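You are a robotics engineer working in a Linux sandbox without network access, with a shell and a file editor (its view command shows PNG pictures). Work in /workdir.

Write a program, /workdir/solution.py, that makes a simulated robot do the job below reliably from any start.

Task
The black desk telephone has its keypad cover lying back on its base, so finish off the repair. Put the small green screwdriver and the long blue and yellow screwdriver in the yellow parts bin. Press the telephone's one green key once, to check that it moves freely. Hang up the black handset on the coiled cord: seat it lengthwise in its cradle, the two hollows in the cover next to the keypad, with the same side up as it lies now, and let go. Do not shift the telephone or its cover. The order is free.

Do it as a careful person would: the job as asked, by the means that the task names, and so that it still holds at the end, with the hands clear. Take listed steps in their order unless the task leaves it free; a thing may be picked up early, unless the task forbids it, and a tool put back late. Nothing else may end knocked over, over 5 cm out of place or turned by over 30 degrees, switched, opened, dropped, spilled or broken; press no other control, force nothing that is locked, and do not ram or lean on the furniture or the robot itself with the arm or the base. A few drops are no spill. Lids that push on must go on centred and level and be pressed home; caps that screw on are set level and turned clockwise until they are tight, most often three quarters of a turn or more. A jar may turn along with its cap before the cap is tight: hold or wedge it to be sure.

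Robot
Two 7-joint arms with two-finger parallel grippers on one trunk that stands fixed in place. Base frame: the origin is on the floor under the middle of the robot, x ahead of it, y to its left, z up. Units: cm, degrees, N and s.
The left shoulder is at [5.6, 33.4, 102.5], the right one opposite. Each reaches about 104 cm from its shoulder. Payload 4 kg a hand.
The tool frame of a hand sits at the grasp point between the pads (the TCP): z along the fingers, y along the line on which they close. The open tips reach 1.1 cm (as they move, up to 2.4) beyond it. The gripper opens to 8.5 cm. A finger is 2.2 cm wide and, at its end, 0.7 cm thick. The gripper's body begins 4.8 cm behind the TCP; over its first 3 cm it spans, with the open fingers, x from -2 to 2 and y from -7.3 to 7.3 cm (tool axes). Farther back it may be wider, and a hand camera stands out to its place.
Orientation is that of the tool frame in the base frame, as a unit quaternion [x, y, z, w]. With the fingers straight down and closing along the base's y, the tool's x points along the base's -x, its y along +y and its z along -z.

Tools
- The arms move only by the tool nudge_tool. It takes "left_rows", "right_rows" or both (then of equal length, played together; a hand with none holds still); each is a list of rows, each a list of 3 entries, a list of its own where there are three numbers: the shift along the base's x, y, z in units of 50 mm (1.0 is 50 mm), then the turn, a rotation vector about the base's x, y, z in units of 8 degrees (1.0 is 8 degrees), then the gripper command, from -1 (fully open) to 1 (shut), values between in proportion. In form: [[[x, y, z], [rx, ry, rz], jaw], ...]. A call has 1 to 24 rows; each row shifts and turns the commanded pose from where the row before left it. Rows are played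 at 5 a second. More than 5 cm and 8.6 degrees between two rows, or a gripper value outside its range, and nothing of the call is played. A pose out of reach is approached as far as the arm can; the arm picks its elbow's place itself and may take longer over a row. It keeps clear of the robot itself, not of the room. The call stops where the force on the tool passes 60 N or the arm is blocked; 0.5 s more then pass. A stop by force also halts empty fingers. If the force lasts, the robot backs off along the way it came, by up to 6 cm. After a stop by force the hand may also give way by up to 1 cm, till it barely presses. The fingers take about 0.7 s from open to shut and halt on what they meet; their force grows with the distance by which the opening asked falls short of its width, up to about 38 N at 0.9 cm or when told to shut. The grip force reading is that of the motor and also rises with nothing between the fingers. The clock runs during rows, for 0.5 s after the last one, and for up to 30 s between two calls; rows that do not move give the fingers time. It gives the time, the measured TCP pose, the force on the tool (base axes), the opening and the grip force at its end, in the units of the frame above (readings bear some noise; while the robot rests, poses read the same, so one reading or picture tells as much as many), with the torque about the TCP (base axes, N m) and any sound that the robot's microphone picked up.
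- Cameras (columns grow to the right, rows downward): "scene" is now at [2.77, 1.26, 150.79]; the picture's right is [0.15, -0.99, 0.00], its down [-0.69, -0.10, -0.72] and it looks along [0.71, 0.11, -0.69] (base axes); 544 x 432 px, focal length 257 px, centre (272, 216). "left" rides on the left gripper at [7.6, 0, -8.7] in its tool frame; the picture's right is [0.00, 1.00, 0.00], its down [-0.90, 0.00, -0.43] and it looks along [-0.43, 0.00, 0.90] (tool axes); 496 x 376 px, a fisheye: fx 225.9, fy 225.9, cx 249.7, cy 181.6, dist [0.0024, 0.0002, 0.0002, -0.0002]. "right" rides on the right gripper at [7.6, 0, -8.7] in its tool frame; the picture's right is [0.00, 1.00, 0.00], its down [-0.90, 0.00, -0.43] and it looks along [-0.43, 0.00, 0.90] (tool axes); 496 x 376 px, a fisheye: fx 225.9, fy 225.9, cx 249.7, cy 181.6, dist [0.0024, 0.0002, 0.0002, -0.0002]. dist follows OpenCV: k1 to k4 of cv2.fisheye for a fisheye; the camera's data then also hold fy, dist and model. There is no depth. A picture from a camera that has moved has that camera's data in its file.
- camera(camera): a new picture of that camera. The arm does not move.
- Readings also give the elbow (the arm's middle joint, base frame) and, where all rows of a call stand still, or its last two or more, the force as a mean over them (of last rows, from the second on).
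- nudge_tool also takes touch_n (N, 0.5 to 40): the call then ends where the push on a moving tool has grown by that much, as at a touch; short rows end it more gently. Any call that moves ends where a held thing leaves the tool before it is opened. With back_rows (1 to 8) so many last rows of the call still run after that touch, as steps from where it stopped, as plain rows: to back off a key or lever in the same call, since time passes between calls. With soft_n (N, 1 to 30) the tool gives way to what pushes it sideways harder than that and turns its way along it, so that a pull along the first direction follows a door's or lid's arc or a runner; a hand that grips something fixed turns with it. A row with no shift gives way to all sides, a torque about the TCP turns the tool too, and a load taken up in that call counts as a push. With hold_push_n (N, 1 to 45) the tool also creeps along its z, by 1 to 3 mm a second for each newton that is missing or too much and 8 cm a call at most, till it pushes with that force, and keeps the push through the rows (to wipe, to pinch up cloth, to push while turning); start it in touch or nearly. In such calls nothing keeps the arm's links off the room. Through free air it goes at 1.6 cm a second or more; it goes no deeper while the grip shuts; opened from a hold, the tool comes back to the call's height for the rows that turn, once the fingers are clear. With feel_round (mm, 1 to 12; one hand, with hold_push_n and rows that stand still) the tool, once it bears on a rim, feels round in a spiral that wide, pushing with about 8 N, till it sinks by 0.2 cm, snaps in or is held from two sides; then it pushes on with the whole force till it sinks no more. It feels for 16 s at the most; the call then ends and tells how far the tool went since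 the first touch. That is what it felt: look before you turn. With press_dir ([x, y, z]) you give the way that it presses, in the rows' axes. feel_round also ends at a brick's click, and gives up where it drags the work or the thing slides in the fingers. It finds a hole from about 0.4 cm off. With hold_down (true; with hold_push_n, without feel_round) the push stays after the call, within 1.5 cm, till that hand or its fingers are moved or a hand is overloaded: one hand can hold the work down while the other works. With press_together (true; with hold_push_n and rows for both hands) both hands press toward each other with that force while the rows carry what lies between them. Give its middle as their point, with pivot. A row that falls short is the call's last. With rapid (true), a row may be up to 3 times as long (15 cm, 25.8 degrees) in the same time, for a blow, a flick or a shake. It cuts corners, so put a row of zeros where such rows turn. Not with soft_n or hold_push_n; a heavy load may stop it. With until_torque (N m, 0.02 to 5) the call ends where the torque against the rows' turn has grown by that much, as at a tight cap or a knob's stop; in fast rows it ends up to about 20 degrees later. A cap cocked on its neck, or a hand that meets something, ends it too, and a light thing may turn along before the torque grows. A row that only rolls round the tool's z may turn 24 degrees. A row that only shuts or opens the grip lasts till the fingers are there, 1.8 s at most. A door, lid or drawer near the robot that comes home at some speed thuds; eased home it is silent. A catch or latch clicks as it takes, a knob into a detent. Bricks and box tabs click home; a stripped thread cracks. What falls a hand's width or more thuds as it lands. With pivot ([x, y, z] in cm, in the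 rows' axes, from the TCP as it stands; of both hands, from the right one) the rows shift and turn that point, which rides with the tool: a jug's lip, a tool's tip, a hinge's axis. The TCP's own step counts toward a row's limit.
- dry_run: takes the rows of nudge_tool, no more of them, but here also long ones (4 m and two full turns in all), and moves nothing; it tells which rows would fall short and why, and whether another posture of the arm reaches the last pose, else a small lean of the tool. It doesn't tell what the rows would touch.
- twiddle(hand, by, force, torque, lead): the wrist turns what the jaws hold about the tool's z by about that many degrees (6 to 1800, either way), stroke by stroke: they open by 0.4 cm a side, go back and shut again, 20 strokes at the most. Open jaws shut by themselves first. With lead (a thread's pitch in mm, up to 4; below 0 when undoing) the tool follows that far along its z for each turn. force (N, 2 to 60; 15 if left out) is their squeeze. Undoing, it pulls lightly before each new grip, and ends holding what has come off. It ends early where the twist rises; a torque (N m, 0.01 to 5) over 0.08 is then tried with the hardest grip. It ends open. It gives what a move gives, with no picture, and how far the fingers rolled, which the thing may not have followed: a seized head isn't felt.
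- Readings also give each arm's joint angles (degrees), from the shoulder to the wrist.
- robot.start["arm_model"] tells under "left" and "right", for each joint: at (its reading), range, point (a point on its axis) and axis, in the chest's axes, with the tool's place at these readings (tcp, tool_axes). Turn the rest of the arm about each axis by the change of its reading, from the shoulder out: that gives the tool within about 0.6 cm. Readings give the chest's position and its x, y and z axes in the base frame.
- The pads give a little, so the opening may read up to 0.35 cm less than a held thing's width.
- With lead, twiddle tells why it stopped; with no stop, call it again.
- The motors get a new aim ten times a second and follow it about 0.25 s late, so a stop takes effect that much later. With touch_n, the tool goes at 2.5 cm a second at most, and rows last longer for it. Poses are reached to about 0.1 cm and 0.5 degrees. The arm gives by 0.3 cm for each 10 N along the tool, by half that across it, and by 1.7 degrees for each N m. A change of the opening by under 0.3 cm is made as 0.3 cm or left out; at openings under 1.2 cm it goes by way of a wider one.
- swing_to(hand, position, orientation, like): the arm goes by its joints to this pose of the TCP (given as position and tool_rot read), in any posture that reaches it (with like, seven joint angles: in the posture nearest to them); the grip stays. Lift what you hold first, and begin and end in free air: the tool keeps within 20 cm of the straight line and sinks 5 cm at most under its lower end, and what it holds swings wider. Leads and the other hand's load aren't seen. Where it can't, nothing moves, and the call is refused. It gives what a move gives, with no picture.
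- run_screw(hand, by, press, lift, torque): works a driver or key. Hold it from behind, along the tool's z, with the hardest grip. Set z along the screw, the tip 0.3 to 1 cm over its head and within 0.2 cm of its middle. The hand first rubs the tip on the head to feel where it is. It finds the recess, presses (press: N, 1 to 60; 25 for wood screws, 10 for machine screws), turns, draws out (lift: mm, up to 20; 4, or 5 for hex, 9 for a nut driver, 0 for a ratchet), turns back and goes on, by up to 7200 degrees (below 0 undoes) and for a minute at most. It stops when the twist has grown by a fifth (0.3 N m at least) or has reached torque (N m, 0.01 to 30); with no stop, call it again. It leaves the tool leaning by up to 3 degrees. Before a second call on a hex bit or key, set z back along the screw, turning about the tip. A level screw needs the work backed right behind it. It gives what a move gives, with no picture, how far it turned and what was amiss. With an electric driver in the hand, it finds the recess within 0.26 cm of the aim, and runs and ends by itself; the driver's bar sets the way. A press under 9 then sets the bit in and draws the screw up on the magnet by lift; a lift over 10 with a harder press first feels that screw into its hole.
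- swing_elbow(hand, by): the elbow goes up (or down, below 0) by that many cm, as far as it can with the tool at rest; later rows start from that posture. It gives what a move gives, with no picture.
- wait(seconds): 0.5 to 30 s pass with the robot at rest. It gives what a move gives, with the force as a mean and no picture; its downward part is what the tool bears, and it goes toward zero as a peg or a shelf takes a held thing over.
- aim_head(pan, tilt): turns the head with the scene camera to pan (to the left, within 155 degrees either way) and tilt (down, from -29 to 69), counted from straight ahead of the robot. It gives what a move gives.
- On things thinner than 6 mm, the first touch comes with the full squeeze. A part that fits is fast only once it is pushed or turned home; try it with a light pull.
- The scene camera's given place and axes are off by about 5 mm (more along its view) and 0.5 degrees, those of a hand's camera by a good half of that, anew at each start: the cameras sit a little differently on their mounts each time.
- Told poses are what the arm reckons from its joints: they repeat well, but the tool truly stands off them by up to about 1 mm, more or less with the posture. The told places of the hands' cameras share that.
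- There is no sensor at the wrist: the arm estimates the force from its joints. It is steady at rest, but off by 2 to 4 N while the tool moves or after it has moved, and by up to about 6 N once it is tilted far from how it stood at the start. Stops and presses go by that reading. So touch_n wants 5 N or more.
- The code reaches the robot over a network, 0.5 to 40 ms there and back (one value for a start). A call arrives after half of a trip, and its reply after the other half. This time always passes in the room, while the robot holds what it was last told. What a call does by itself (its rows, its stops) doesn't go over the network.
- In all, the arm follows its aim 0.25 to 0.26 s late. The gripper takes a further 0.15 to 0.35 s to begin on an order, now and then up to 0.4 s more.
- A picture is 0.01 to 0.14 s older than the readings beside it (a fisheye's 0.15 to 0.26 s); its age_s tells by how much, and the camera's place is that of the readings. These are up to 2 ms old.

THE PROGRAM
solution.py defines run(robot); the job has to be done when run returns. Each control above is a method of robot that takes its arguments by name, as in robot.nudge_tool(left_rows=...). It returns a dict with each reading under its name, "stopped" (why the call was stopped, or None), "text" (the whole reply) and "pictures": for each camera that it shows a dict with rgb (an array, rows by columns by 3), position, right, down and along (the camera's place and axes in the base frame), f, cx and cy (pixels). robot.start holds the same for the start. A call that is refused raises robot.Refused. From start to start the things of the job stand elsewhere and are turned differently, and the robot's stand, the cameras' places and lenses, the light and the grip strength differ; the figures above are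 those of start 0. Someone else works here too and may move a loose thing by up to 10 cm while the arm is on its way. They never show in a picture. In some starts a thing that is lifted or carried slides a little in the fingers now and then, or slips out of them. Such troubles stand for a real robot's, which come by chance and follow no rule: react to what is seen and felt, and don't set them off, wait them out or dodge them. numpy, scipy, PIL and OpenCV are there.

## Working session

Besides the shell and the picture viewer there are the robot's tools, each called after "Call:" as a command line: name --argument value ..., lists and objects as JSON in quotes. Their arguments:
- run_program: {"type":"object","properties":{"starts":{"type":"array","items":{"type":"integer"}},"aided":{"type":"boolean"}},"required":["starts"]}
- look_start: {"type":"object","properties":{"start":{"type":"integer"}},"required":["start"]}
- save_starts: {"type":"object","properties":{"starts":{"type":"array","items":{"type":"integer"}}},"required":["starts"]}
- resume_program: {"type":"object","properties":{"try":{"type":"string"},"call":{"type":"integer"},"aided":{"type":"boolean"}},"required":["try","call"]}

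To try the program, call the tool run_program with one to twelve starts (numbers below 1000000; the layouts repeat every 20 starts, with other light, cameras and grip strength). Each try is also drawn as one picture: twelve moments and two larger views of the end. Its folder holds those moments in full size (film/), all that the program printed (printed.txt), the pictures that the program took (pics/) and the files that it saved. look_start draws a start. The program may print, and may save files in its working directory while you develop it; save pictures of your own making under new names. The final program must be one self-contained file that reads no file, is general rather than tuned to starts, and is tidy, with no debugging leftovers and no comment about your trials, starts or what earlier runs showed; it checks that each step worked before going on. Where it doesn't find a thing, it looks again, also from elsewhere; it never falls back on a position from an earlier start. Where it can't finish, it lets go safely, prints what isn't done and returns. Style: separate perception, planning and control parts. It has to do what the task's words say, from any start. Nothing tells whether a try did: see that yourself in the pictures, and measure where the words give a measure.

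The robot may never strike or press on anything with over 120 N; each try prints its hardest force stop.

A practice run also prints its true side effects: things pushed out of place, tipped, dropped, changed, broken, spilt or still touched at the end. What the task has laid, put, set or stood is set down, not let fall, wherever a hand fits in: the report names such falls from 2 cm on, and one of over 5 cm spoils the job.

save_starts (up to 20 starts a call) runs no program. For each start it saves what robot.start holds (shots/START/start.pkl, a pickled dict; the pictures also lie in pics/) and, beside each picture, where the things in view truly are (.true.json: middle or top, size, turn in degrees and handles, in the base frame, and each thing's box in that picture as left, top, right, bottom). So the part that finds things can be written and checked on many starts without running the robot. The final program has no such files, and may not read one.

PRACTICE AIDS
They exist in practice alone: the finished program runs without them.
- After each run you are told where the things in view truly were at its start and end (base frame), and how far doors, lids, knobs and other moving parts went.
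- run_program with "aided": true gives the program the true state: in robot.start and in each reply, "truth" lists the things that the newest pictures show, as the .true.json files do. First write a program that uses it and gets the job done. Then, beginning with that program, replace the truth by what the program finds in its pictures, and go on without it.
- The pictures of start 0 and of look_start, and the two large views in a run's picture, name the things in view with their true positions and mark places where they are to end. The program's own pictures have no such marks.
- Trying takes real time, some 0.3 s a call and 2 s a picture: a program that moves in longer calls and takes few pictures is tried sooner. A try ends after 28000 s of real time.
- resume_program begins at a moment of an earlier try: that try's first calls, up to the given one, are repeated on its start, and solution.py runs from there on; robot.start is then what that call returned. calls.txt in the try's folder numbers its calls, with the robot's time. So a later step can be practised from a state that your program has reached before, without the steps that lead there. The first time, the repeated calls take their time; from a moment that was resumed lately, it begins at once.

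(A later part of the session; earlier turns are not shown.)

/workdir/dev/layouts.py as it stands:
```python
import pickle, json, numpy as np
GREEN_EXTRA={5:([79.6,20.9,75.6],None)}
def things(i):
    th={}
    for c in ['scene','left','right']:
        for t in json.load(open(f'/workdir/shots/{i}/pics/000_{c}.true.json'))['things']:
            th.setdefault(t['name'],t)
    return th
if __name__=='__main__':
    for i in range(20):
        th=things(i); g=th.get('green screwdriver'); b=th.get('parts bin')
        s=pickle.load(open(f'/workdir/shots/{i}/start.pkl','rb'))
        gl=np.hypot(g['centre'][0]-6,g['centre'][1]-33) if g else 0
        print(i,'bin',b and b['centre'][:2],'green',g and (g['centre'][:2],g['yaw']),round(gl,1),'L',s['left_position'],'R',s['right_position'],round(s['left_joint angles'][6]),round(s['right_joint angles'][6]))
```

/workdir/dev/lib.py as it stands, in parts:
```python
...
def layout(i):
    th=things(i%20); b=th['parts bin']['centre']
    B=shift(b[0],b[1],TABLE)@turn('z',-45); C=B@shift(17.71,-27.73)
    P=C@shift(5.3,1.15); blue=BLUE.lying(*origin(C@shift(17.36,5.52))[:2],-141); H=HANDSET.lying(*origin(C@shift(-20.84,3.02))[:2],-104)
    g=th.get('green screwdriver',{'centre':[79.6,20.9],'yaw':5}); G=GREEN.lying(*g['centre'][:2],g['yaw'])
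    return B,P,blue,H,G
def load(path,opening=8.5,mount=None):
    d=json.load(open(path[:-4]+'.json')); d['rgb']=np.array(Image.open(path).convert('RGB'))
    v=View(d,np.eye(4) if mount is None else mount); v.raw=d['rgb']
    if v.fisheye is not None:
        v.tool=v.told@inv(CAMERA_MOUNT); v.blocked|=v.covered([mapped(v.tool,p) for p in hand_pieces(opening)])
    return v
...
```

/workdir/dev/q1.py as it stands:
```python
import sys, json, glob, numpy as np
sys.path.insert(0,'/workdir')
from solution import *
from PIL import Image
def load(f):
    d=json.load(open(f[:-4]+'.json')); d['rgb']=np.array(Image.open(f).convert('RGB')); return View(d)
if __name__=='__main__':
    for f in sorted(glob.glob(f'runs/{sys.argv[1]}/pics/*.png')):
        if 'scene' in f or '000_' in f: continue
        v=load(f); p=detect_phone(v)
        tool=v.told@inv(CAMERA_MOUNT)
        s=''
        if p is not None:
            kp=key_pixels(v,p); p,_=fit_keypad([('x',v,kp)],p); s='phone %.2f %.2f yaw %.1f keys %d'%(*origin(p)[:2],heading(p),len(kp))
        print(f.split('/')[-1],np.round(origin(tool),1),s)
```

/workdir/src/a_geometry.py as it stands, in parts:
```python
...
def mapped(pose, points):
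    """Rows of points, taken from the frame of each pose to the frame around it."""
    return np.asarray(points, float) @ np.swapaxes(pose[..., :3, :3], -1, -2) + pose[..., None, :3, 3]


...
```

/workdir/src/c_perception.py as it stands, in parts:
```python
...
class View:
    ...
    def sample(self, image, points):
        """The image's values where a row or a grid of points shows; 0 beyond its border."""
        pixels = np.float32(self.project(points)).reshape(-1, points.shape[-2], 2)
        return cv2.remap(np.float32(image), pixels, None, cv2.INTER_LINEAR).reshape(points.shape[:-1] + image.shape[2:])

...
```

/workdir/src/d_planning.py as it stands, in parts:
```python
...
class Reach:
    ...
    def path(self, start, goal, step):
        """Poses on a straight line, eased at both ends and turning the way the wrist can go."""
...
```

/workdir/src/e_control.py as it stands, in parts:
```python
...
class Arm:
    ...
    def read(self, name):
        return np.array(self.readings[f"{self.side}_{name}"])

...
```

Call:
run_program --starts '[102,103,104,105,106,107,108,109,110,111]'

```text
start 102: the program ran to its end; ended at 349 s after 159 calls; force stops 0; side effects: none; picture: runs/046_start102/film.png
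truly, at the start (base frame, cm): green screwdriver middle [69.9, 17.7, 75.6], turned 135.0 degrees; parts bin middle [56.9, 25.8, 81.2], turned -45.0 degrees; blue screwdriver middle [66.0, -14.7, 75.9], turned -141.0 degrees; telephone handset middle [37.2, 10.6, 77.0], turned 166.0 degrees; handset cradle top [49.8, -6.3, 77.7], turned -45.0 degrees; strip of black tape middle [30.6, -2.0, 75.0], turned -45.0 degrees; telephone cover middle [54.4, -9.2, 78.0], turned -45.0 degrees; telephone base middle [56.1, -7.7, 76.7], turned -46.0 degrees
truly, at the end (base frame, cm): green screwdriver middle [52.1, 22.9, 76.0], turned -99.0 degrees; parts bin middle [56.9, 25.8, 81.2], turned -45.0 degrees; blue screwdriver middle [57.2, 26.4, 76.3], turned 76.0 degrees; speaker key middle [54.2, -18.3, 78.2], slid to -0.0 (shut 0.0, open 0.2); telephone handset middle [49.6, -6.5, 79.7], turned -46.0 degrees; handset cradle top [49.8, -6.3, 77.7], turned -45.0 degrees
truly, parts that move: multimeter dial turns from 0 (shut) to 90 (open) degrees: -0 at the start, -0 to -0 on the way, -0 at the end; glue gun trigger slides from 0 (shut) to 11 (open) mm: -0 at the start, -0 to -0 on the way, -0 at the end; speaker key slides from 0 (shut) to 2 (open) mm: -0 at the start, -0 to 1.5 on the way, -0 at the end; hold key slides from 0 (shut) to 2 (open) mm: -0 at the start, -0 to -0 on the way, -0 at the end; two key slides from 0 (shut) to 2 (open) mm: -0 at the start, -0 to -0 on the way, -0 at the end; memory one key slides from 0 (shut) to 2 (open) mm: -0 at the start, -0 to -0 on the way, -0 at the end; mute key slides from 0 (shut) to 2 (open) mm: -0 at the start, -0 to -0 on the way, -0 at the end; exit key slides from 0 (shut) to 2 (open) mm: -0 at the start, -0 to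 -0 on the way, -0 at the end
Done.

start 103: the program ran to its end; ended at 437 s after 202 calls; force stops 0; side effects: none; picture: runs/046_start103/film.png
truly, at the start (base frame, cm): green screwdriver middle [78.4, 0.2, 75.6], turned 21.0 degrees; parts bin middle [67.5, 15.2, 81.2], turned -45.0 degrees; blue screwdriver middle [76.6, -25.3, 75.9], turned -141.0 degrees; telephone handset middle [47.8, 0.0, 77.0], turned 166.0 degrees; handset cradle top [60.4, -16.9, 77.7], turned -45.0 degrees; coiled cord middle [53.4, 3.4, 75.5]; strip of black tape middle [41.2, -12.6, 75.0], turned -45.0 degrees
truly, at the end (base frame, cm): green screwdriver middle [64.7, 15.3, 76.0], turned 87.0 degrees; parts bin middle [67.5, 15.2, 81.3], turned -45.0 degrees; blue screwdriver middle [67.7, 15.6, 76.3], turned -105.0 degrees; speaker key middle [64.8, -29.0, 78.2], slid to -0.0 (shut 0.0, open 0.2); telephone handset middle [60.3, -17.1, 79.7], turned -45.0 degrees; handset cradle top [60.4, -16.9, 77.7], turned -45.0 degrees
truly, parts that move: speaker key slides from 0 (shut) to 2 (open) mm: -0 at the start, -0 to 1.5 on the way, -0 at the end; mute key slides from 0 (shut) to 2 (open) mm: -0 at the start, -0 to -0 on the way, -0 at the end; one key slides from 0 (shut) to 2 (open) mm: -0 at the start, -0 to -0 on the way, -0 at the end; volume key slides from 0 (shut) to 2 (open) mm: -0 at the start, -0 to -0 on the way, -0 at the end; hold key slides from 0 (shut) to 2 (open) mm: -0 at the start, -0 to -0 on the way, -0 at the end; two key slides from 0 (shut) to 2 (open) mm: -0 at the start, -0 to -0 on the way, -0 at the end; exit key slides from 0 (shut) to 2 (open) mm: -0 at the start, -0 to -0 on the way, -0 at the end; four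 key slides from 0 (shut) to 2 (open) mm: -0 at the start, -0 to -0 on the way, -0 at the end
Done.

start 104: the program ran to its end; ended at 594 s after 243 calls; force stops 0; side effects: screw was pushed out of place; picture: runs/046_start104/film.png
truly, at the start (base frame, cm): green screwdriver middle [61.1, 13.8, 75.6], turned -131.0 degrees; parts bin middle [67.5, 36.4, 81.2], turned -45.0 degrees; blue screwdriver middle [76.6, -4.1, 75.9], turned -141.0 degrees; telephone handset middle [47.8, 21.2, 77.0], turned 166.0 degrees; handset cradle top [60.4, 4.3, 77.7], turned -45.0 degrees; coiled cord middle [53.3, 24.6, 75.5]
truly, at the end (base frame, cm): green screwdriver middle [66.9, 31.8, 76.0], turned 13.0 degrees; parts bin middle [67.5, 36.4, 81.2], turned -45.0 degrees; blue screwdriver middle [68.5, 36.7, 76.3], turned 15.0 degrees; speaker key middle [64.8, -7.7, 78.2], slid to -0.0 (shut 0.0, open 0.2); telephone handset middle [60.4, 4.1, 79.7], turned -44.0 degrees; handset cradle top [60.4, 4.3, 77.7], turned -45.0 degrees
truly, parts that move: speaker key slides from 0 (shut) to 2 (open) mm: -0 at the start, -0 to 1.5 on the way, -0 at the end; mute key slides from 0 (shut) to 2 (open) mm: -0 at the start, -0 to -0 on the way, -0 at the end; hold key slides from 0 (shut) to 2 (open) mm: -0 at the start, -0 to -0 on the way, -0 at the end; volume key slides from 0 (shut) to 2 (open) mm: -0 at the start, -0 to -0 on the way, -0 at the end; exit key slides from 0 (shut) to 2 (open) mm: -0 at the start, -0 to -0 on the way, -0 at the end; one key slides from 0 (shut) to 2 (open) mm: -0 at the start, -0 to -0 on the way, -0 at the end; two key slides from 0 (shut) to 2 (open) mm: -0 at the start, -0 to -0 on the way, -0 at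 the end; memory one key slides from 0 (shut) to 2 (open) mm: -0 at the start, -0 to -0 on the way, -0 at the end
Done.

start 105: the program ran to its end; ended at 484 s after 217 calls; force stops 0; side effects: none; picture: runs/046_start105/film.png
truly, at the start (base frame, cm): parts bin middle [64.0, 25.8, 81.2], turned -45.0 degrees; blue screwdriver middle [73.1, -14.7, 75.9], turned -141.0 degrees; telephone handset middle [44.3, 10.5, 77.0], turned 166.0 degrees; handset cradle top [56.9, -6.3, 77.7], turned -45.0 degrees; coiled cord middle [49.8, 14.0, 75.5]; strip of black tape middle [37.7, -2.0, 75.0], turned -45.0 degrees
truly, at the end (base frame, cm): green screwdriver middle [59.6, 25.1, 76.0], turned 83.0 degrees; parts bin middle [64.0, 25.8, 81.3], turned -45.0 degrees; blue screwdriver middle [63.7, 25.1, 76.3], turned -105.0 degrees; speaker key middle [61.2, -18.4, 78.2], slid to -0.0 (shut 0.0, open 0.2); telephone handset middle [56.9, -6.6, 79.7], turned -45.0 degrees; handset cradle top [56.9, -6.3, 77.7], turned -45.0 degrees
truly, parts that move: speaker key slides from 0 (shut) to 2 (open) mm: -0 at the start, -0 to 1.5 on the way, -0 at the end; memory one key slides from 0 (shut) to 2 (open) mm: -0 at the start, -0 to -0 on the way, -0 at the end; hold key slides from 0 (shut) to 2 (open) mm: -0 at the start, -0 to -0 on the way, -0 at the end; two key slides from 0 (shut) to 2 (open) mm: -0 at the start, -0 to -0 on the way, -0 at the end; three key slides from 0 (shut) to 2 (open) mm: -0 at the start, -0 to -0 on the way, -0 at the end; delete key slides from 0 (shut) to 2 (open) mm: -0 at the start, -0 to -0 on the way, -0 at the end; memory two key slides from 0 (shut) to 2 (open) mm: -0 at the start, -0 to -0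 on the way, -0 at the end; exit key slides from 0 (shut) to 2 (open) mm: -0 at the start, -0 to -0 on the way, -0 at the end
Done.

start 106: the program ran to its end; ended at 440 s after 201 calls; force stops 0; side effects: none; picture: runs/046_start106/film.png
truly, at the start (base frame, cm): green screwdriver middle [70.0, 5.5, 75.6], turned -71.0 degrees; parts bin middle [60.5, 22.3, 81.2], turned -45.0 degrees; blue screwdriver middle [69.5, -18.2, 75.9], turned -141.0 degrees; telephone handset middle [40.8, 7.0, 77.0], turned 166.0 degrees; handset cradle top [53.4, -9.9, 77.7], turned -45.0 degrees; star key middle [52.8, -17.1, 78.2], slid to -0.0 (shut 0.0, open 0.2); seven key middle [54.1, -15.8, 78.3], slid to -0.0 (shut 0.0, open 0.2); zero key middle [54.3, -18.6, 78.2], slid to -0.0 (shut 0.0, open 0.2); four key middle [55.4, -14.5, 78.5], slid to -0.0 (shut 0.0, open 0.2); eight key middle [55.6, -17.4, 78.3], slid to -0.0 (shut 0.0, open 0.2); one key middle [56.7, -13.2, 78.7], slid to -0.0 (shut 0.0, open 0.2); five key middle [56.9, -16.1, 78.5], slid to -0.0 (shut 0.0, open 0.2); hash key middle [55.9, -20.2, 78.2], slid to -0.0 (shut 0.0, open 0.2); coiled cord middle [46.3, 10.5, 75.5]; nine key middle [57.2, -18.9, 78.3], slid to -0.0 (shut 0.0, open 0.2); six key middle [58.5, -17.6, 78.5], slid to -0.0 (shut 0.0, open 0.2)
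truly, at the end (base frame, cm): green screwdriver middle [55.6, 21.4, 76.0], turned 79.0 degrees; parts bin middle [60.5, 22.3, 81.2], turned -45.0 degrees; blue screwdriver middle [61.0, 22.8, 76.3], turned 77.0 degrees; speaker key middle [57.7, -21.9, 78.2], slid to -0.0 (shut 0.0, open 0.2); telephone handset middle [53.2, -10.1, 79.7], turned -45.0 degrees; handset cradle top [53.3, -9.8, 77.7], turned -45.0 degrees
truly, parts that move: star key slides from 0 (shut) to 2 (open) mm: -0 at the start, -0 to -0 on the way, -0 at the end; seven key slides from 0 (shut) to 2 (open) mm: -0 at the start, -0 to -0 on the way, -0 at the end; zero key slides from 0 (shut) to 2 (open) mm: -0 at the start, -0 to -0 on the way, -0 at the end; four key slides from 0 (shut) to 2 (open) mm: -0 at the start, -0 to -0 on the way, -0 at the end; eight key slides from 0 (shut) to 2 (open) mm: -0 at the start, -0 to -0 on the way, -0 at the end; one key slides from 0 (shut) to 2 (open) mm: -0 at the start, -0 to -0 on the way, -0 at the end; five key slides from 0 (shut) to 2 (open) mm: -0 at the start, -0 to -0 on the way, -0 at the end; hash key slides from 0 (shut) to 2 (open) mm: -0 at the start, -0 to -0 on the way, -0 at the end
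Done.

start 107: the program ran to its end; ended at 451 s after 219 calls; force stops 0; side effects: none; picture: runs/046_start107/film.png
truly, at the start (base frame, cm): green screwdriver middle [76.4, 21.5, 75.6], turned 103.0 degrees; parts bin middle [67.5, 36.4, 81.2], turned -45.0 degrees; blue screwdriver middle [76.6, -4.1, 75.9], turned -141.0 degrees; telephone handset middle [47.8, 21.2, 77.0], turned 166.0 degrees; handset cradle top [60.4, 4.3, 77.7], turned -45.0 degrees; coiled cord middle [53.4, 24.6, 75.5]; strip of black tape middle [41.2, 8.6, 75.0], turned -45.0 degrees
truly, at the end (base frame, cm): green screwdriver middle [67.6, 32.9, 76.0], turned 8.0 degrees; parts bin middle [67.5, 36.4, 81.2], turned -45.0 degrees; blue screwdriver middle [66.9, 37.3, 76.3], turned -165.0 degrees; speaker key middle [64.8, -7.8, 78.2], slid to -0.0 (shut 0.0, open 0.2); telephone handset middle [60.4, 4.1, 79.7], turned -45.0 degrees; handset cradle top [60.4, 4.3, 77.7], turned -45.0 degrees
truly, parts that move: speaker key slides from 0 (shut) to 2 (open) mm: -0 at the start, -0 to 1.5 on the way, -0 at the end; hold key slides from 0 (shut) to 2 (open) mm: -0 at the start, -0 to -0 on the way, -0 at the end; two key slides from 0 (shut) to 2 (open) mm: -0 at the start, -0 to -0 on the way, -0 at the end; mute key slides from 0 (shut) to 2 (open) mm: -0 at the start, -0 to -0 on the way, -0 at the end; memory one key slides from 0 (shut) to 2 (open) mm: -0 at the start, -0 to -0 on the way, -0 at the end; one key slides from 0 (shut) to 2 (open) mm: -0 at the start, -0 to -0 on the way, -0 at the end; exit key slides from 0 (shut) to 2 (open) mm: -0 at the start, -0 to -0 on the way, -0 at the end; three key slides from 0 (shut) to 2 (open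) mm: -0 at the start, -0 to -0 on the way, -0 at the end
Could not put the green screwdriver in the bin: it slipped out of the fingers
Done.

start 108: the program ran to its end; ended at 344 s after 159 calls; force stops 0; side effects: none; picture: runs/046_start108/film.png
truly, at the start (base frame, cm): green screwdriver middle [69.3, 7.6, 75.6], turned 33.0 degrees; parts bin middle [56.9, 25.8, 81.2], turned -45.0 degrees; blue screwdriver middle [66.0, -14.7, 75.9], turned -141.0 degrees; speaker key middle [54.2, -18.4, 78.2], slid to -0.0 (shut 0.0, open 0.2); telephone handset middle [37.2, 10.6, 77.0], turned 166.0 degrees; handset cradle top [49.8, -6.3, 77.7], turned -45.0 degrees; star key middle [49.2, -13.5, 78.2], slid to -0.0 (shut 0.0, open 0.2); seven key middle [50.5, -12.2, 78.3], slid to -0.0 (shut 0.0, open 0.2); four key middle [51.8, -10.9, 78.5], slid to -0.0 (shut 0.0, open 0.2); zero key middle [50.8, -15.1, 78.2], slid to -0.0 (shut 0.0, open 0.2); eight key middle [52.1, -13.8, 78.3], slid to -0.0 (shut 0.0, open 0.2); one key middle [53.1, -9.7, 78.7], slid to -0.0 (shut 0.0, open 0.2); five key middle [53.4, -12.5, 78.5], slid to -0.0 (shut 0.0, open 0.2); hash key middle [52.4, -16.7, 78.2], slid to -0.0 (shut 0.0, open 0.2); two key middle [54.7, -11.2, 78.7], slid to -0.0 (shut 0.0, open 0.2); nine key middle [53.7, -15.4, 78.3], slid to -0.0 (shut 0.0, open 0.2)
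truly, at the end (base frame, cm): green screwdriver middle [56.1, 21.2, 76.0], turned 12.0 degrees; parts bin middle [56.9, 25.8, 81.2], turned -45.0 degrees; blue screwdriver middle [57.3, 26.2, 76.3], turned 14.0 degrees; speaker key middle [54.2, -18.3, 78.2], slid to -0.0 (shut 0.0, open 0.2); telephone handset middle [49.6, -6.4, 79.7], turned -45.0 degrees; handset cradle top [49.8, -6.3, 77.7], turned -45.0 degrees
truly, parts that move: speaker key slides from 0 (shut) to 2 (open) mm: -0 at the start, -0 to 1.5 on the way, -0 at the end; star key slides from 0 (shut) to 2 (open) mm: -0 at the start, -0 to -0 on the way, -0 at the end; seven key slides from 0 (shut) to 2 (open) mm: -0 at the start, -0 to -0 on the way, -0 at the end; four key slides from 0 (shut) to 2 (open) mm: -0 at the start, -0 to -0 on the way, -0 at the end; zero key slides from 0 (shut) to 2 (open) mm: -0 at the start, -0 to -0 on the way, -0 at the end; eight key slides from 0 (shut) to 2 (open) mm: -0 at the start, -0 to -0 on the way, -0 at the end; one key slides from 0 (shut) to 2 (open) mm: -0 at the start, -0 to -0 on the way, -0 at the end; five key slides from 0 (shut) to 2 (open) mm: -0 at the start, -0 to -0 on the way, -0 at the end
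Done.

start 109: the program ran to its end; ended at 437 s after 199 calls; force stops 0; side effects: none; picture: runs/046_start109/film.png
truly, at the start (base frame, cm): green screwdriver middle [71.6, -0.9, 75.6], turned -56.0 degrees; parts bin middle [64.0, 18.8, 81.2], turned -45.0 degrees; blue screwdriver middle [73.1, -21.7, 75.9], turned -141.0 degrees; telephone handset middle [44.3, 3.5, 77.0], turned 166.0 degrees; handset cradle top [56.9, -13.4, 77.7], turned -45.0 degrees; coiled cord middle [49.8, 7.0, 75.5]
truly, at the end (base frame, cm): green screwdriver middle [63.1, 14.1, 76.0], turned 7.0 degrees; parts bin middle [64.0, 18.8, 81.3], turned -45.0 degrees; blue screwdriver middle [64.1, 19.6, 76.3], turned 15.0 degrees; speaker key middle [61.2, -25.4, 78.2], slid to -0.0 (shut 0.0, open 0.2); telephone handset middle [56.8, -13.6, 79.7], turned -45.0 degrees; handset cradle top [56.9, -13.3, 77.7], turned -45.0 degrees
truly, parts that move: speaker key slides from 0 (shut) to 2 (open) mm: -0 at the start, -0 to 1.5 on the way, -0 at the end; mute key slides from 0 (shut) to 2 (open) mm: -0 at the start, -0 to -0 on the way, -0 at the end; hold key slides from 0 (shut) to 2 (open) mm: -0 at the start, -0 to -0 on the way, -0 at the end; volume key slides from 0 (shut) to 2 (open) mm: -0 at the start, -0 to -0 on the way, -0 at the end; one key slides from 0 (shut) to 2 (open) mm: -0 at the start, -0 to -0 on the way, -0 at the end; exit key slides from 0 (shut) to 2 (open) mm: -0 at the start, -0 to -0 on the way, -0 at the end; two key slides from 0 (shut) to 2 (open) mm: -0 at the start, -0 to -0 on the way, -0 at the end; memory one key slides from 0 (shut) to 2 (open) mm: -0 at the start, -0 to -0 on the way, -0 at the end
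Done.

start 110: the program ran to its end; ended at 396 s after 186 calls; force stops 0; side effects: none; picture: runs/046_start110/film.png
truly, at the start (base frame, cm): green screwdriver middle [78.4, 11.3, 75.6], turned 16.0 degrees; parts bin middle [71.1, 25.8, 81.2], turned -45.0 degrees; blue screwdriver middle [80.2, -14.7, 75.9], turned -141.0 degrees; telephone handset middle [51.4, 10.6, 77.0], turned 166.0 degrees; handset cradle top [64.0, -6.3, 77.7], turned -45.0 degrees; coiled cord middle [56.9, 14.0, 75.5]; strip of black tape middle [44.7, -2.0, 75.0], turned -45.0 degrees; telephone cover middle [68.5, -9.2, 78.0], turned -45.0 degrees
truly, at the end (base frame, cm): green screwdriver middle [71.2, 22.3, 76.0], turned 9.0 degrees; parts bin middle [71.0, 25.8, 81.2], turned -45.0 degrees; blue screwdriver middle [70.1, 26.4, 76.3], turned -167.0 degrees; speaker key middle [68.3, -18.3, 78.2], slid to -0.0 (shut 0.0, open 0.2); telephone handset middle [64.1, -6.6, 79.7], turned -44.0 degrees; handset cradle top [63.9, -6.3, 77.7], turned -45.0 degrees
truly, parts that move: speaker key slides from 0 (shut) to 2 (open) mm: -0 at the start, -0 to 1.5 on the way, -0 at the end; one key slides from 0 (shut) to 2 (open) mm: -0 at the start, -0 to -0 on the way, -0 at the end; mute key slides from 0 (shut) to 2 (open) mm: -0 at the start, -0 to -0 on the way, -0 at the end; four key slides from 0 (shut) to 2 (open) mm: -0 at the start, -0 to -0 on the way, -0 at the end; hold key slides from 0 (shut) to 2 (open) mm: -0 at the start, -0 to -0 on the way, -0 at the end; two key slides from 0 (shut) to 2 (open) mm: -0 at the start, -0 to -0 on the way, -0 at the end; volume key slides from 0 (shut) to 2 (open) mm: -0 at the start, -0 to -0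 on the way, -0 at the end; five key slides from 0 (shut) to 2 (open) mm: -0 at the start, -0 to -0 on the way, -0 at the end
Done.

start 111: the program ran to its end; ended at 351 s after 166 calls; force stops 0; side effects: none; picture: runs/046_start111/film.png
truly, at the start (base frame, cm): green screwdriver middle [69.9, 6.7, 75.6], turned -155.0 degrees; parts bin middle [56.9, 18.8, 81.2], turned -45.0 degrees; blue screwdriver middle [66.0, -21.7, 75.9], turned -141.0 degrees; telephone handset middle [37.2, 3.5, 77.0], turned 166.0 degrees; handset cradle top [49.8, -13.4, 77.7], turned -45.0 degrees; coiled cord middle [42.7, 7.0, 75.5]; strip of black tape middle [30.6, -9.1, 75.0], turned -45.0 degrees
truly, at the end (base frame, cm): green screwdriver middle [51.8, 16.1, 76.0], turned -110.0 degrees; parts bin middle [56.9, 18.8, 81.2], turned -45.0 degrees; blue screwdriver middle [56.9, 20.3, 76.3], turned 75.0 degrees; speaker key middle [54.2, -25.4, 78.2], slid to -0.0 (shut 0.0, open 0.2); telephone handset middle [49.6, -13.6, 79.7], turned -45.0 degrees; handset cradle top [49.8, -13.3, 77.7], turned -45.0 degrees
truly, parts that move: glue gun trigger slides from 0 (shut) to 11 (open) mm: -0 at the start, -0 to -0 on the way, -0 at the end; speaker key slides from 0 (shut) to 2 (open) mm: -0 at the start, -0 to 1.5 on the way, -0 at the end; hold key slides from 0 (shut) to 2 (open) mm: -0 at the start, -0 to -0 on the way, -0 at the end; mute key slides from 0 (shut) to 2 (open) mm: -0 at the start, -0 to -0 on the way, -0 at the end; two key slides from 0 (shut) to 2 (open) mm: -0 at the start, -0 to -0 on the way, -0 at the end; one key slides from 0 (shut) to 2 (open) mm: -0 at the start, -0 to -0 on the way, -0 at the end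; memory one key slides from 0 (shut) to 2 (open) mm: -0 at the start, -0 to -0 on the way, -0 at the end; exit key slides from 0 (shut) to 2 (open) mm: -0 at the start, -0 to -0 on the way, -0 at the end
Done.
```

```bash
cd /workdir && python dev/q1.py 046_start104; head -c 600 runs/046_start104/calls.txt
```

```text
013_left.png [64.7  0.3 95.5] phone 65.27 1.31 yaw -45.1 keys 17
017_left.png [62.2 -4.9 95.5] phone 64.92 1.49 yaw -45.1 keys 17
021_left.png [ 62.1  -2.1 103.5] phone 65.18 1.49 yaw -45.0 keys 17
026_right.png [62.  -1.9 95.4] phone 65.44 1.18 yaw -45.1 keys 17
030_right.png [64.3 -6.5 95.5] phone 64.89 1.83 yaw -45.1 keys 17
034_right.png [ 61.9  -4.7 103.5] phone 65.32 1.82 yaw -45.1 keys 17
039_right.png [64.6 -8.1 86.1] phone 64.61 1.36 yaw -45.3 keys 17
055_right.png [61.6 30.7 98.3] 
058_right.png [64.2 17.2 95.4] 
063_left.png [64.  17.  95.1] 
068_left.png [64.1 17.  85.4] 
073_left.png [64.1 17.  77.4] 
083_left.png [57.3 19.1 95.4] phone 64.98 1.63 yaw -45.2 keys 17
087_left.png [59.7 19.4 95.1] phone 65.21 1.29 yaw -45.3 keys 17
092_left.png [59.9 19.3 85.5] 
097_left.png [59.9 19.3 77.6] 
102_left.png [59.8 19.4 85.6] 
109_left.png [64.7 32.1 92. ] 
119_left.png [64.8 36.2 99.9] 
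122_left.png [64.8 36.2 99.9] 
125_left.png [78.2  0.6 95.5] phone 65.10 1.50 yaw -45.0 keys 9
130_right.png [82.4  0.2 95.8] 
134_right.png [82.6  0.2 85.8] 
141_right.png [78.5 -1.5 95.4] phone 65.24 1.66 yaw -45.1 keys 14
144_right.png [81.8 -0.1 95.7] 
149_right.png [82.  -0.  85.8] 
153_right.png [81.8  0.  77.7] 
158_right.png [81.8  0.  85.7] 
167_right.png [62.9 30.7 99. ] 
170_right.png [54.7 17.1 95.4] phone 66.80 2.60 yaw -48.5 keys 9
175_left.png [55.4 17.  95.6] phone 65.17 1.41 yaw -45.3 keys 17
180_left.png [55.5 17.1 85.6] 
188_left.png [55.4 19.4 95.4] phone 64.98 1.64 yaw -45.2 keys 17
192_left.png [55.4 17.1 95.6] phone 65.16 1.47 yaw -45.3 keys 17
196_left.png [55.4 17.  85.6] 
204_left.png [55.4 19.4 95.4] phone 64.99 1.64 yaw -45.2 keys 17
208_left.png [56.2 18.4 95.6] 
212_left.png [56.1 18.5 85.6] 
217_left.png [56.2 18.5 77.6] 
222_left.png [56.2 18.5 85.6] 
228_left.png [63.4 34.9 92.1] 
239_left.png [64.9 36.3 99.9] 
242_left.png [48.2 20.5 95.3] 
246_left.png [47.7 21.1 95.2] 
250_left.png [47.6 21.2 86.7] 
254_left.png [47.7 21.1 78.1] 
264_left.png [52.6 11.8 89.4] phone 64.74 1.38 yaw -45.2 keys 17
282_left.png [62.  -2.  95.6] phone 65.08 1.50 yaw -45.1 keys 17
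1 1.6 s nudge_tool
2 9.2 s swing_to
3 11.3 s nudge_tool
4 21.0 s swing_to
5 21.0 s camera
6 25.0 s aim_head
7 25.0 s camera
8 31.6 s swing_to
9 32.6 s wait
10 32.6 s camera
11 41.5 s swing_to
12 42.5 s wait
13 42.6 s camera
14 47.3 s swing_to
15 48.4 s wait
16 48.4 s camera
17 52.3 s swing_to
18 56.2 s swing_to
19 57.2 s wait
20 57.3 s camera
21 66.3 s swing_to
22 67.4 s wait
23 67.4 s camera
24 72.4 s swing_to
25 73.5 s wait
26 73.5 s camera
27 81.2 s swing_to
28 82.9 s nudge_tool
29 84.0 s wait
30 84.0 s camera
31 86.3 s nudge_tool
32 87.6 s nudge_tool
33 88.8 s nudge_tool
34 89.9 s nudge_to
```

View /workdir/runs/046_start104/film.png

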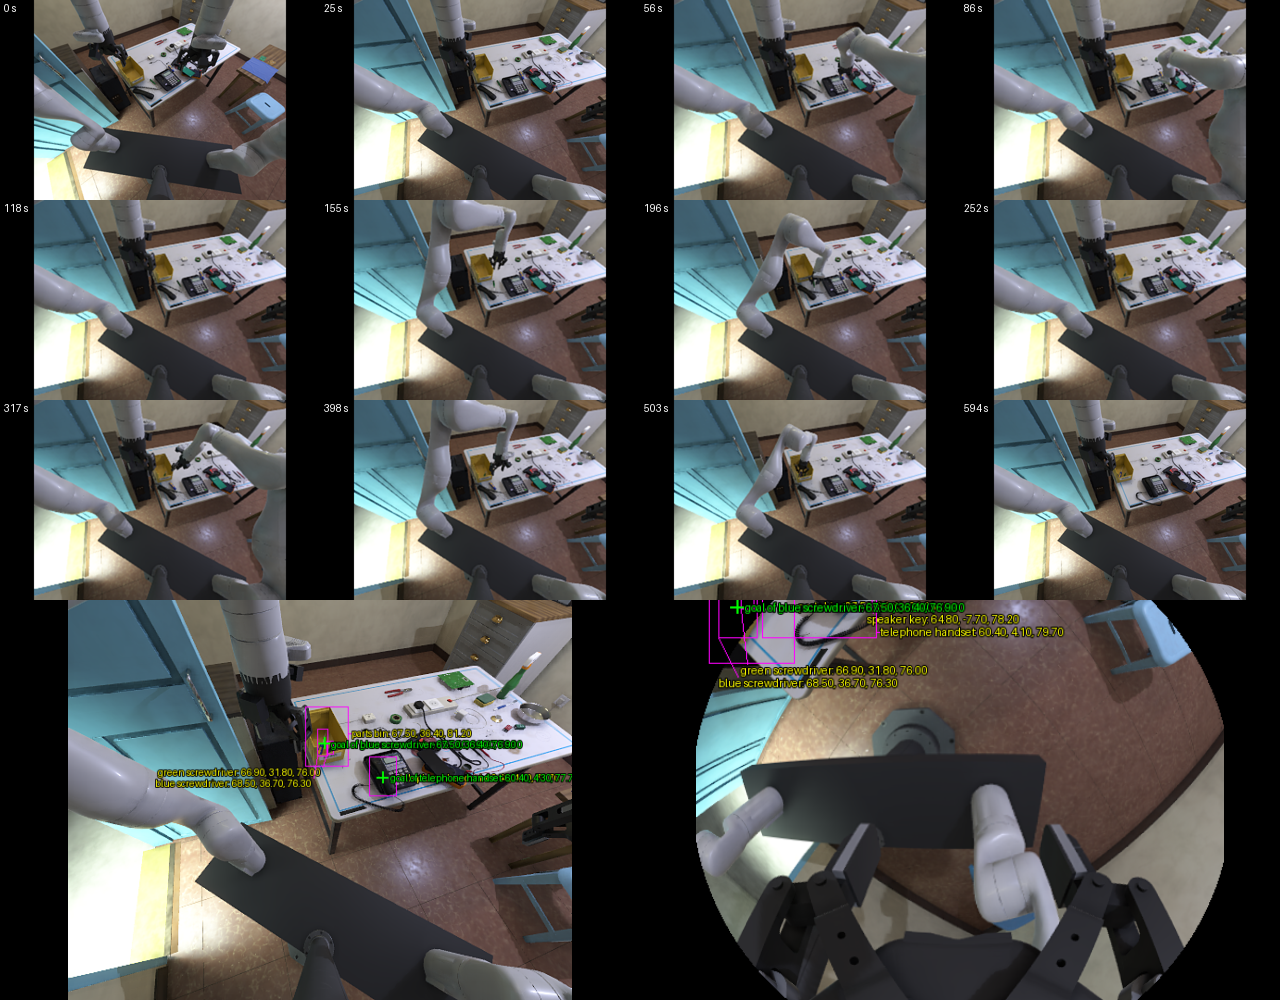

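```bash
cd /workdir && cat > dev/rect2.py <<'E'
import sys, glob, re; sys.path.insert(0,'/workdir/dev'); sys.path.insert(0,'/workdir')
exec(open('/workdir/dev/lib.py').read())
from PIL import Image, ImageDraw
run=sys.argv[1]; P=layout(int(run.split('start')[1]))[1]
tiles=[]
for n in sys.argv[2:]:
    f=glob.glob(f'runs/{run}/pics/{n}_*.png')[0]; v=load(f)
    xs,ys=np.meshgrid(np.arange(-28,0,0.06),np.arange(20,-10,-0.06))
    im=Image.fromarray(np.uint8(np.clip(v.sample(v.raw.astype(np.float32),mapped(P,np.stack([xs,ys,0*xs+0.1],-1))),0,255))); d=ImageDraw.Draw(im)
    for x in range(-25,0,5): d.text(((x+28)/0.06,12),'|%d'%x,fill=(200,0,0))
    for y in range(-5,20,5): d.text((2,(20-y)/0.06-5),'_%d'%y,fill=(200,0,0))
    d.text((2,0),f,fill=(0,0,255)); tiles.append(np.array(im))
while len(tiles)%4: tiles.append(0*tiles[0])
Image.fromarray(np.vstack([np.hstack(tiles[i:i+4]) for i in range(0,len(tiles),4)])).save('/tmp/m.png')
E
python dev/rect2.py 046_start104 063 068 087 102 175 192 208 222 246 264 282
```

```text
(no output)
```

View /tmp/m.png

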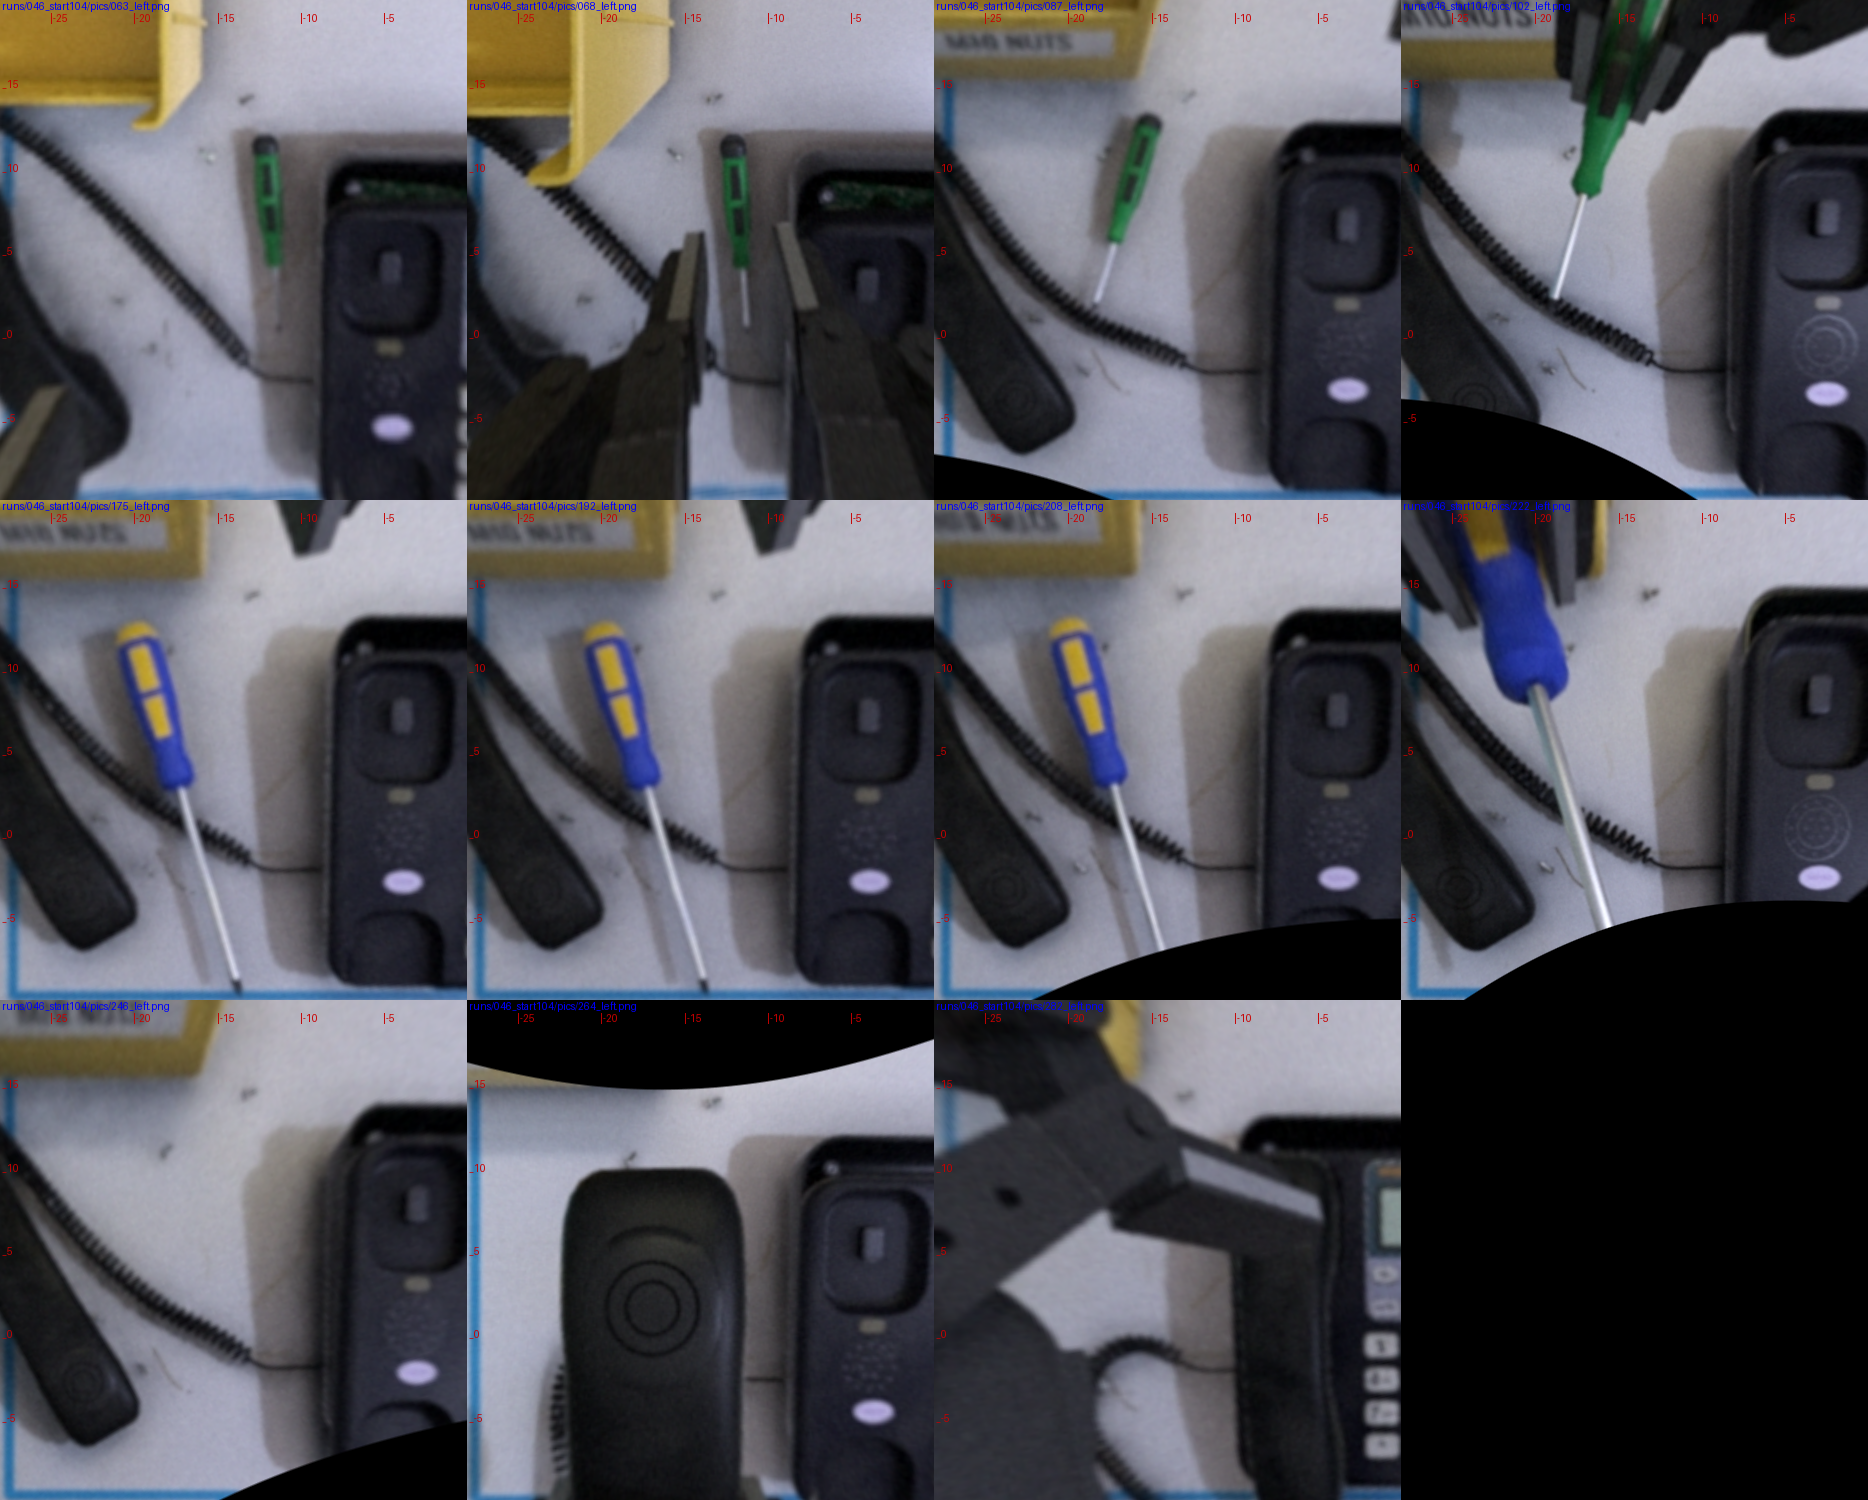

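```bash
cd /workdir && cat > dev/rect3.py <<'E'
import sys, glob, re; sys.path.insert(0,'/workdir/dev'); sys.path.insert(0,'/workdir')
exec(open('/workdir/dev/lib.py').read())
from PIL import Image, ImageDraw
tiles=[]
for f in sys.argv[1:]:
    P=layout(int(re.search(r'start(\d+)',f).group(1)))[1]; v=load(f)
    xs,ys=np.meshgrid(np.arange(-32,-4,0.06),np.arange(16,-14,-0.06))
    a=np.clip(v.sample(v.raw.astype(np.float32),mapped(P,np.stack([xs,ys,0*xs+0.1],-1))),0,255)
    im=Image.fromarray(np.uint8(a*250/max(np.percentile(a,99),1)).clip(0,255) if False else np.uint8(a)); d=ImageDraw.Draw(im)
    for x in range(-30,-4,5): d.text(((x+32)/0.06,12),'|%d'%x,fill=(200,0,0))
    for y in range(-10,16,5): d.text((2,(16-y)/0.06-5),'_%d'%y,fill=(200,0,0))
    for x,y in ((-13.3,14.1),(-15.6,10.7),(-20.8,2.0),(-18.9,-0.9)):
        u,w=(x+32)/0.06,(16-y)/0.06; d.ellipse([u-14,w-14,u+14,w+14],outline=(0,200,0))
    d.text((2,0),f,fill=(0,0,255)); tiles.append(np.array(im))
while len(tiles)%4: tiles.append(0*tiles[0])
Image.fromarray(np.vstack([np.hstack(tiles[i:i+4]) for i in range(0,len(tiles),4)])).save('/tmp/m.png')
E
python dev/rect3.py $(for r in runs/046_start1*; do ls $r/pics/*.png | tail -1; done)
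```

```text
(no output)
```

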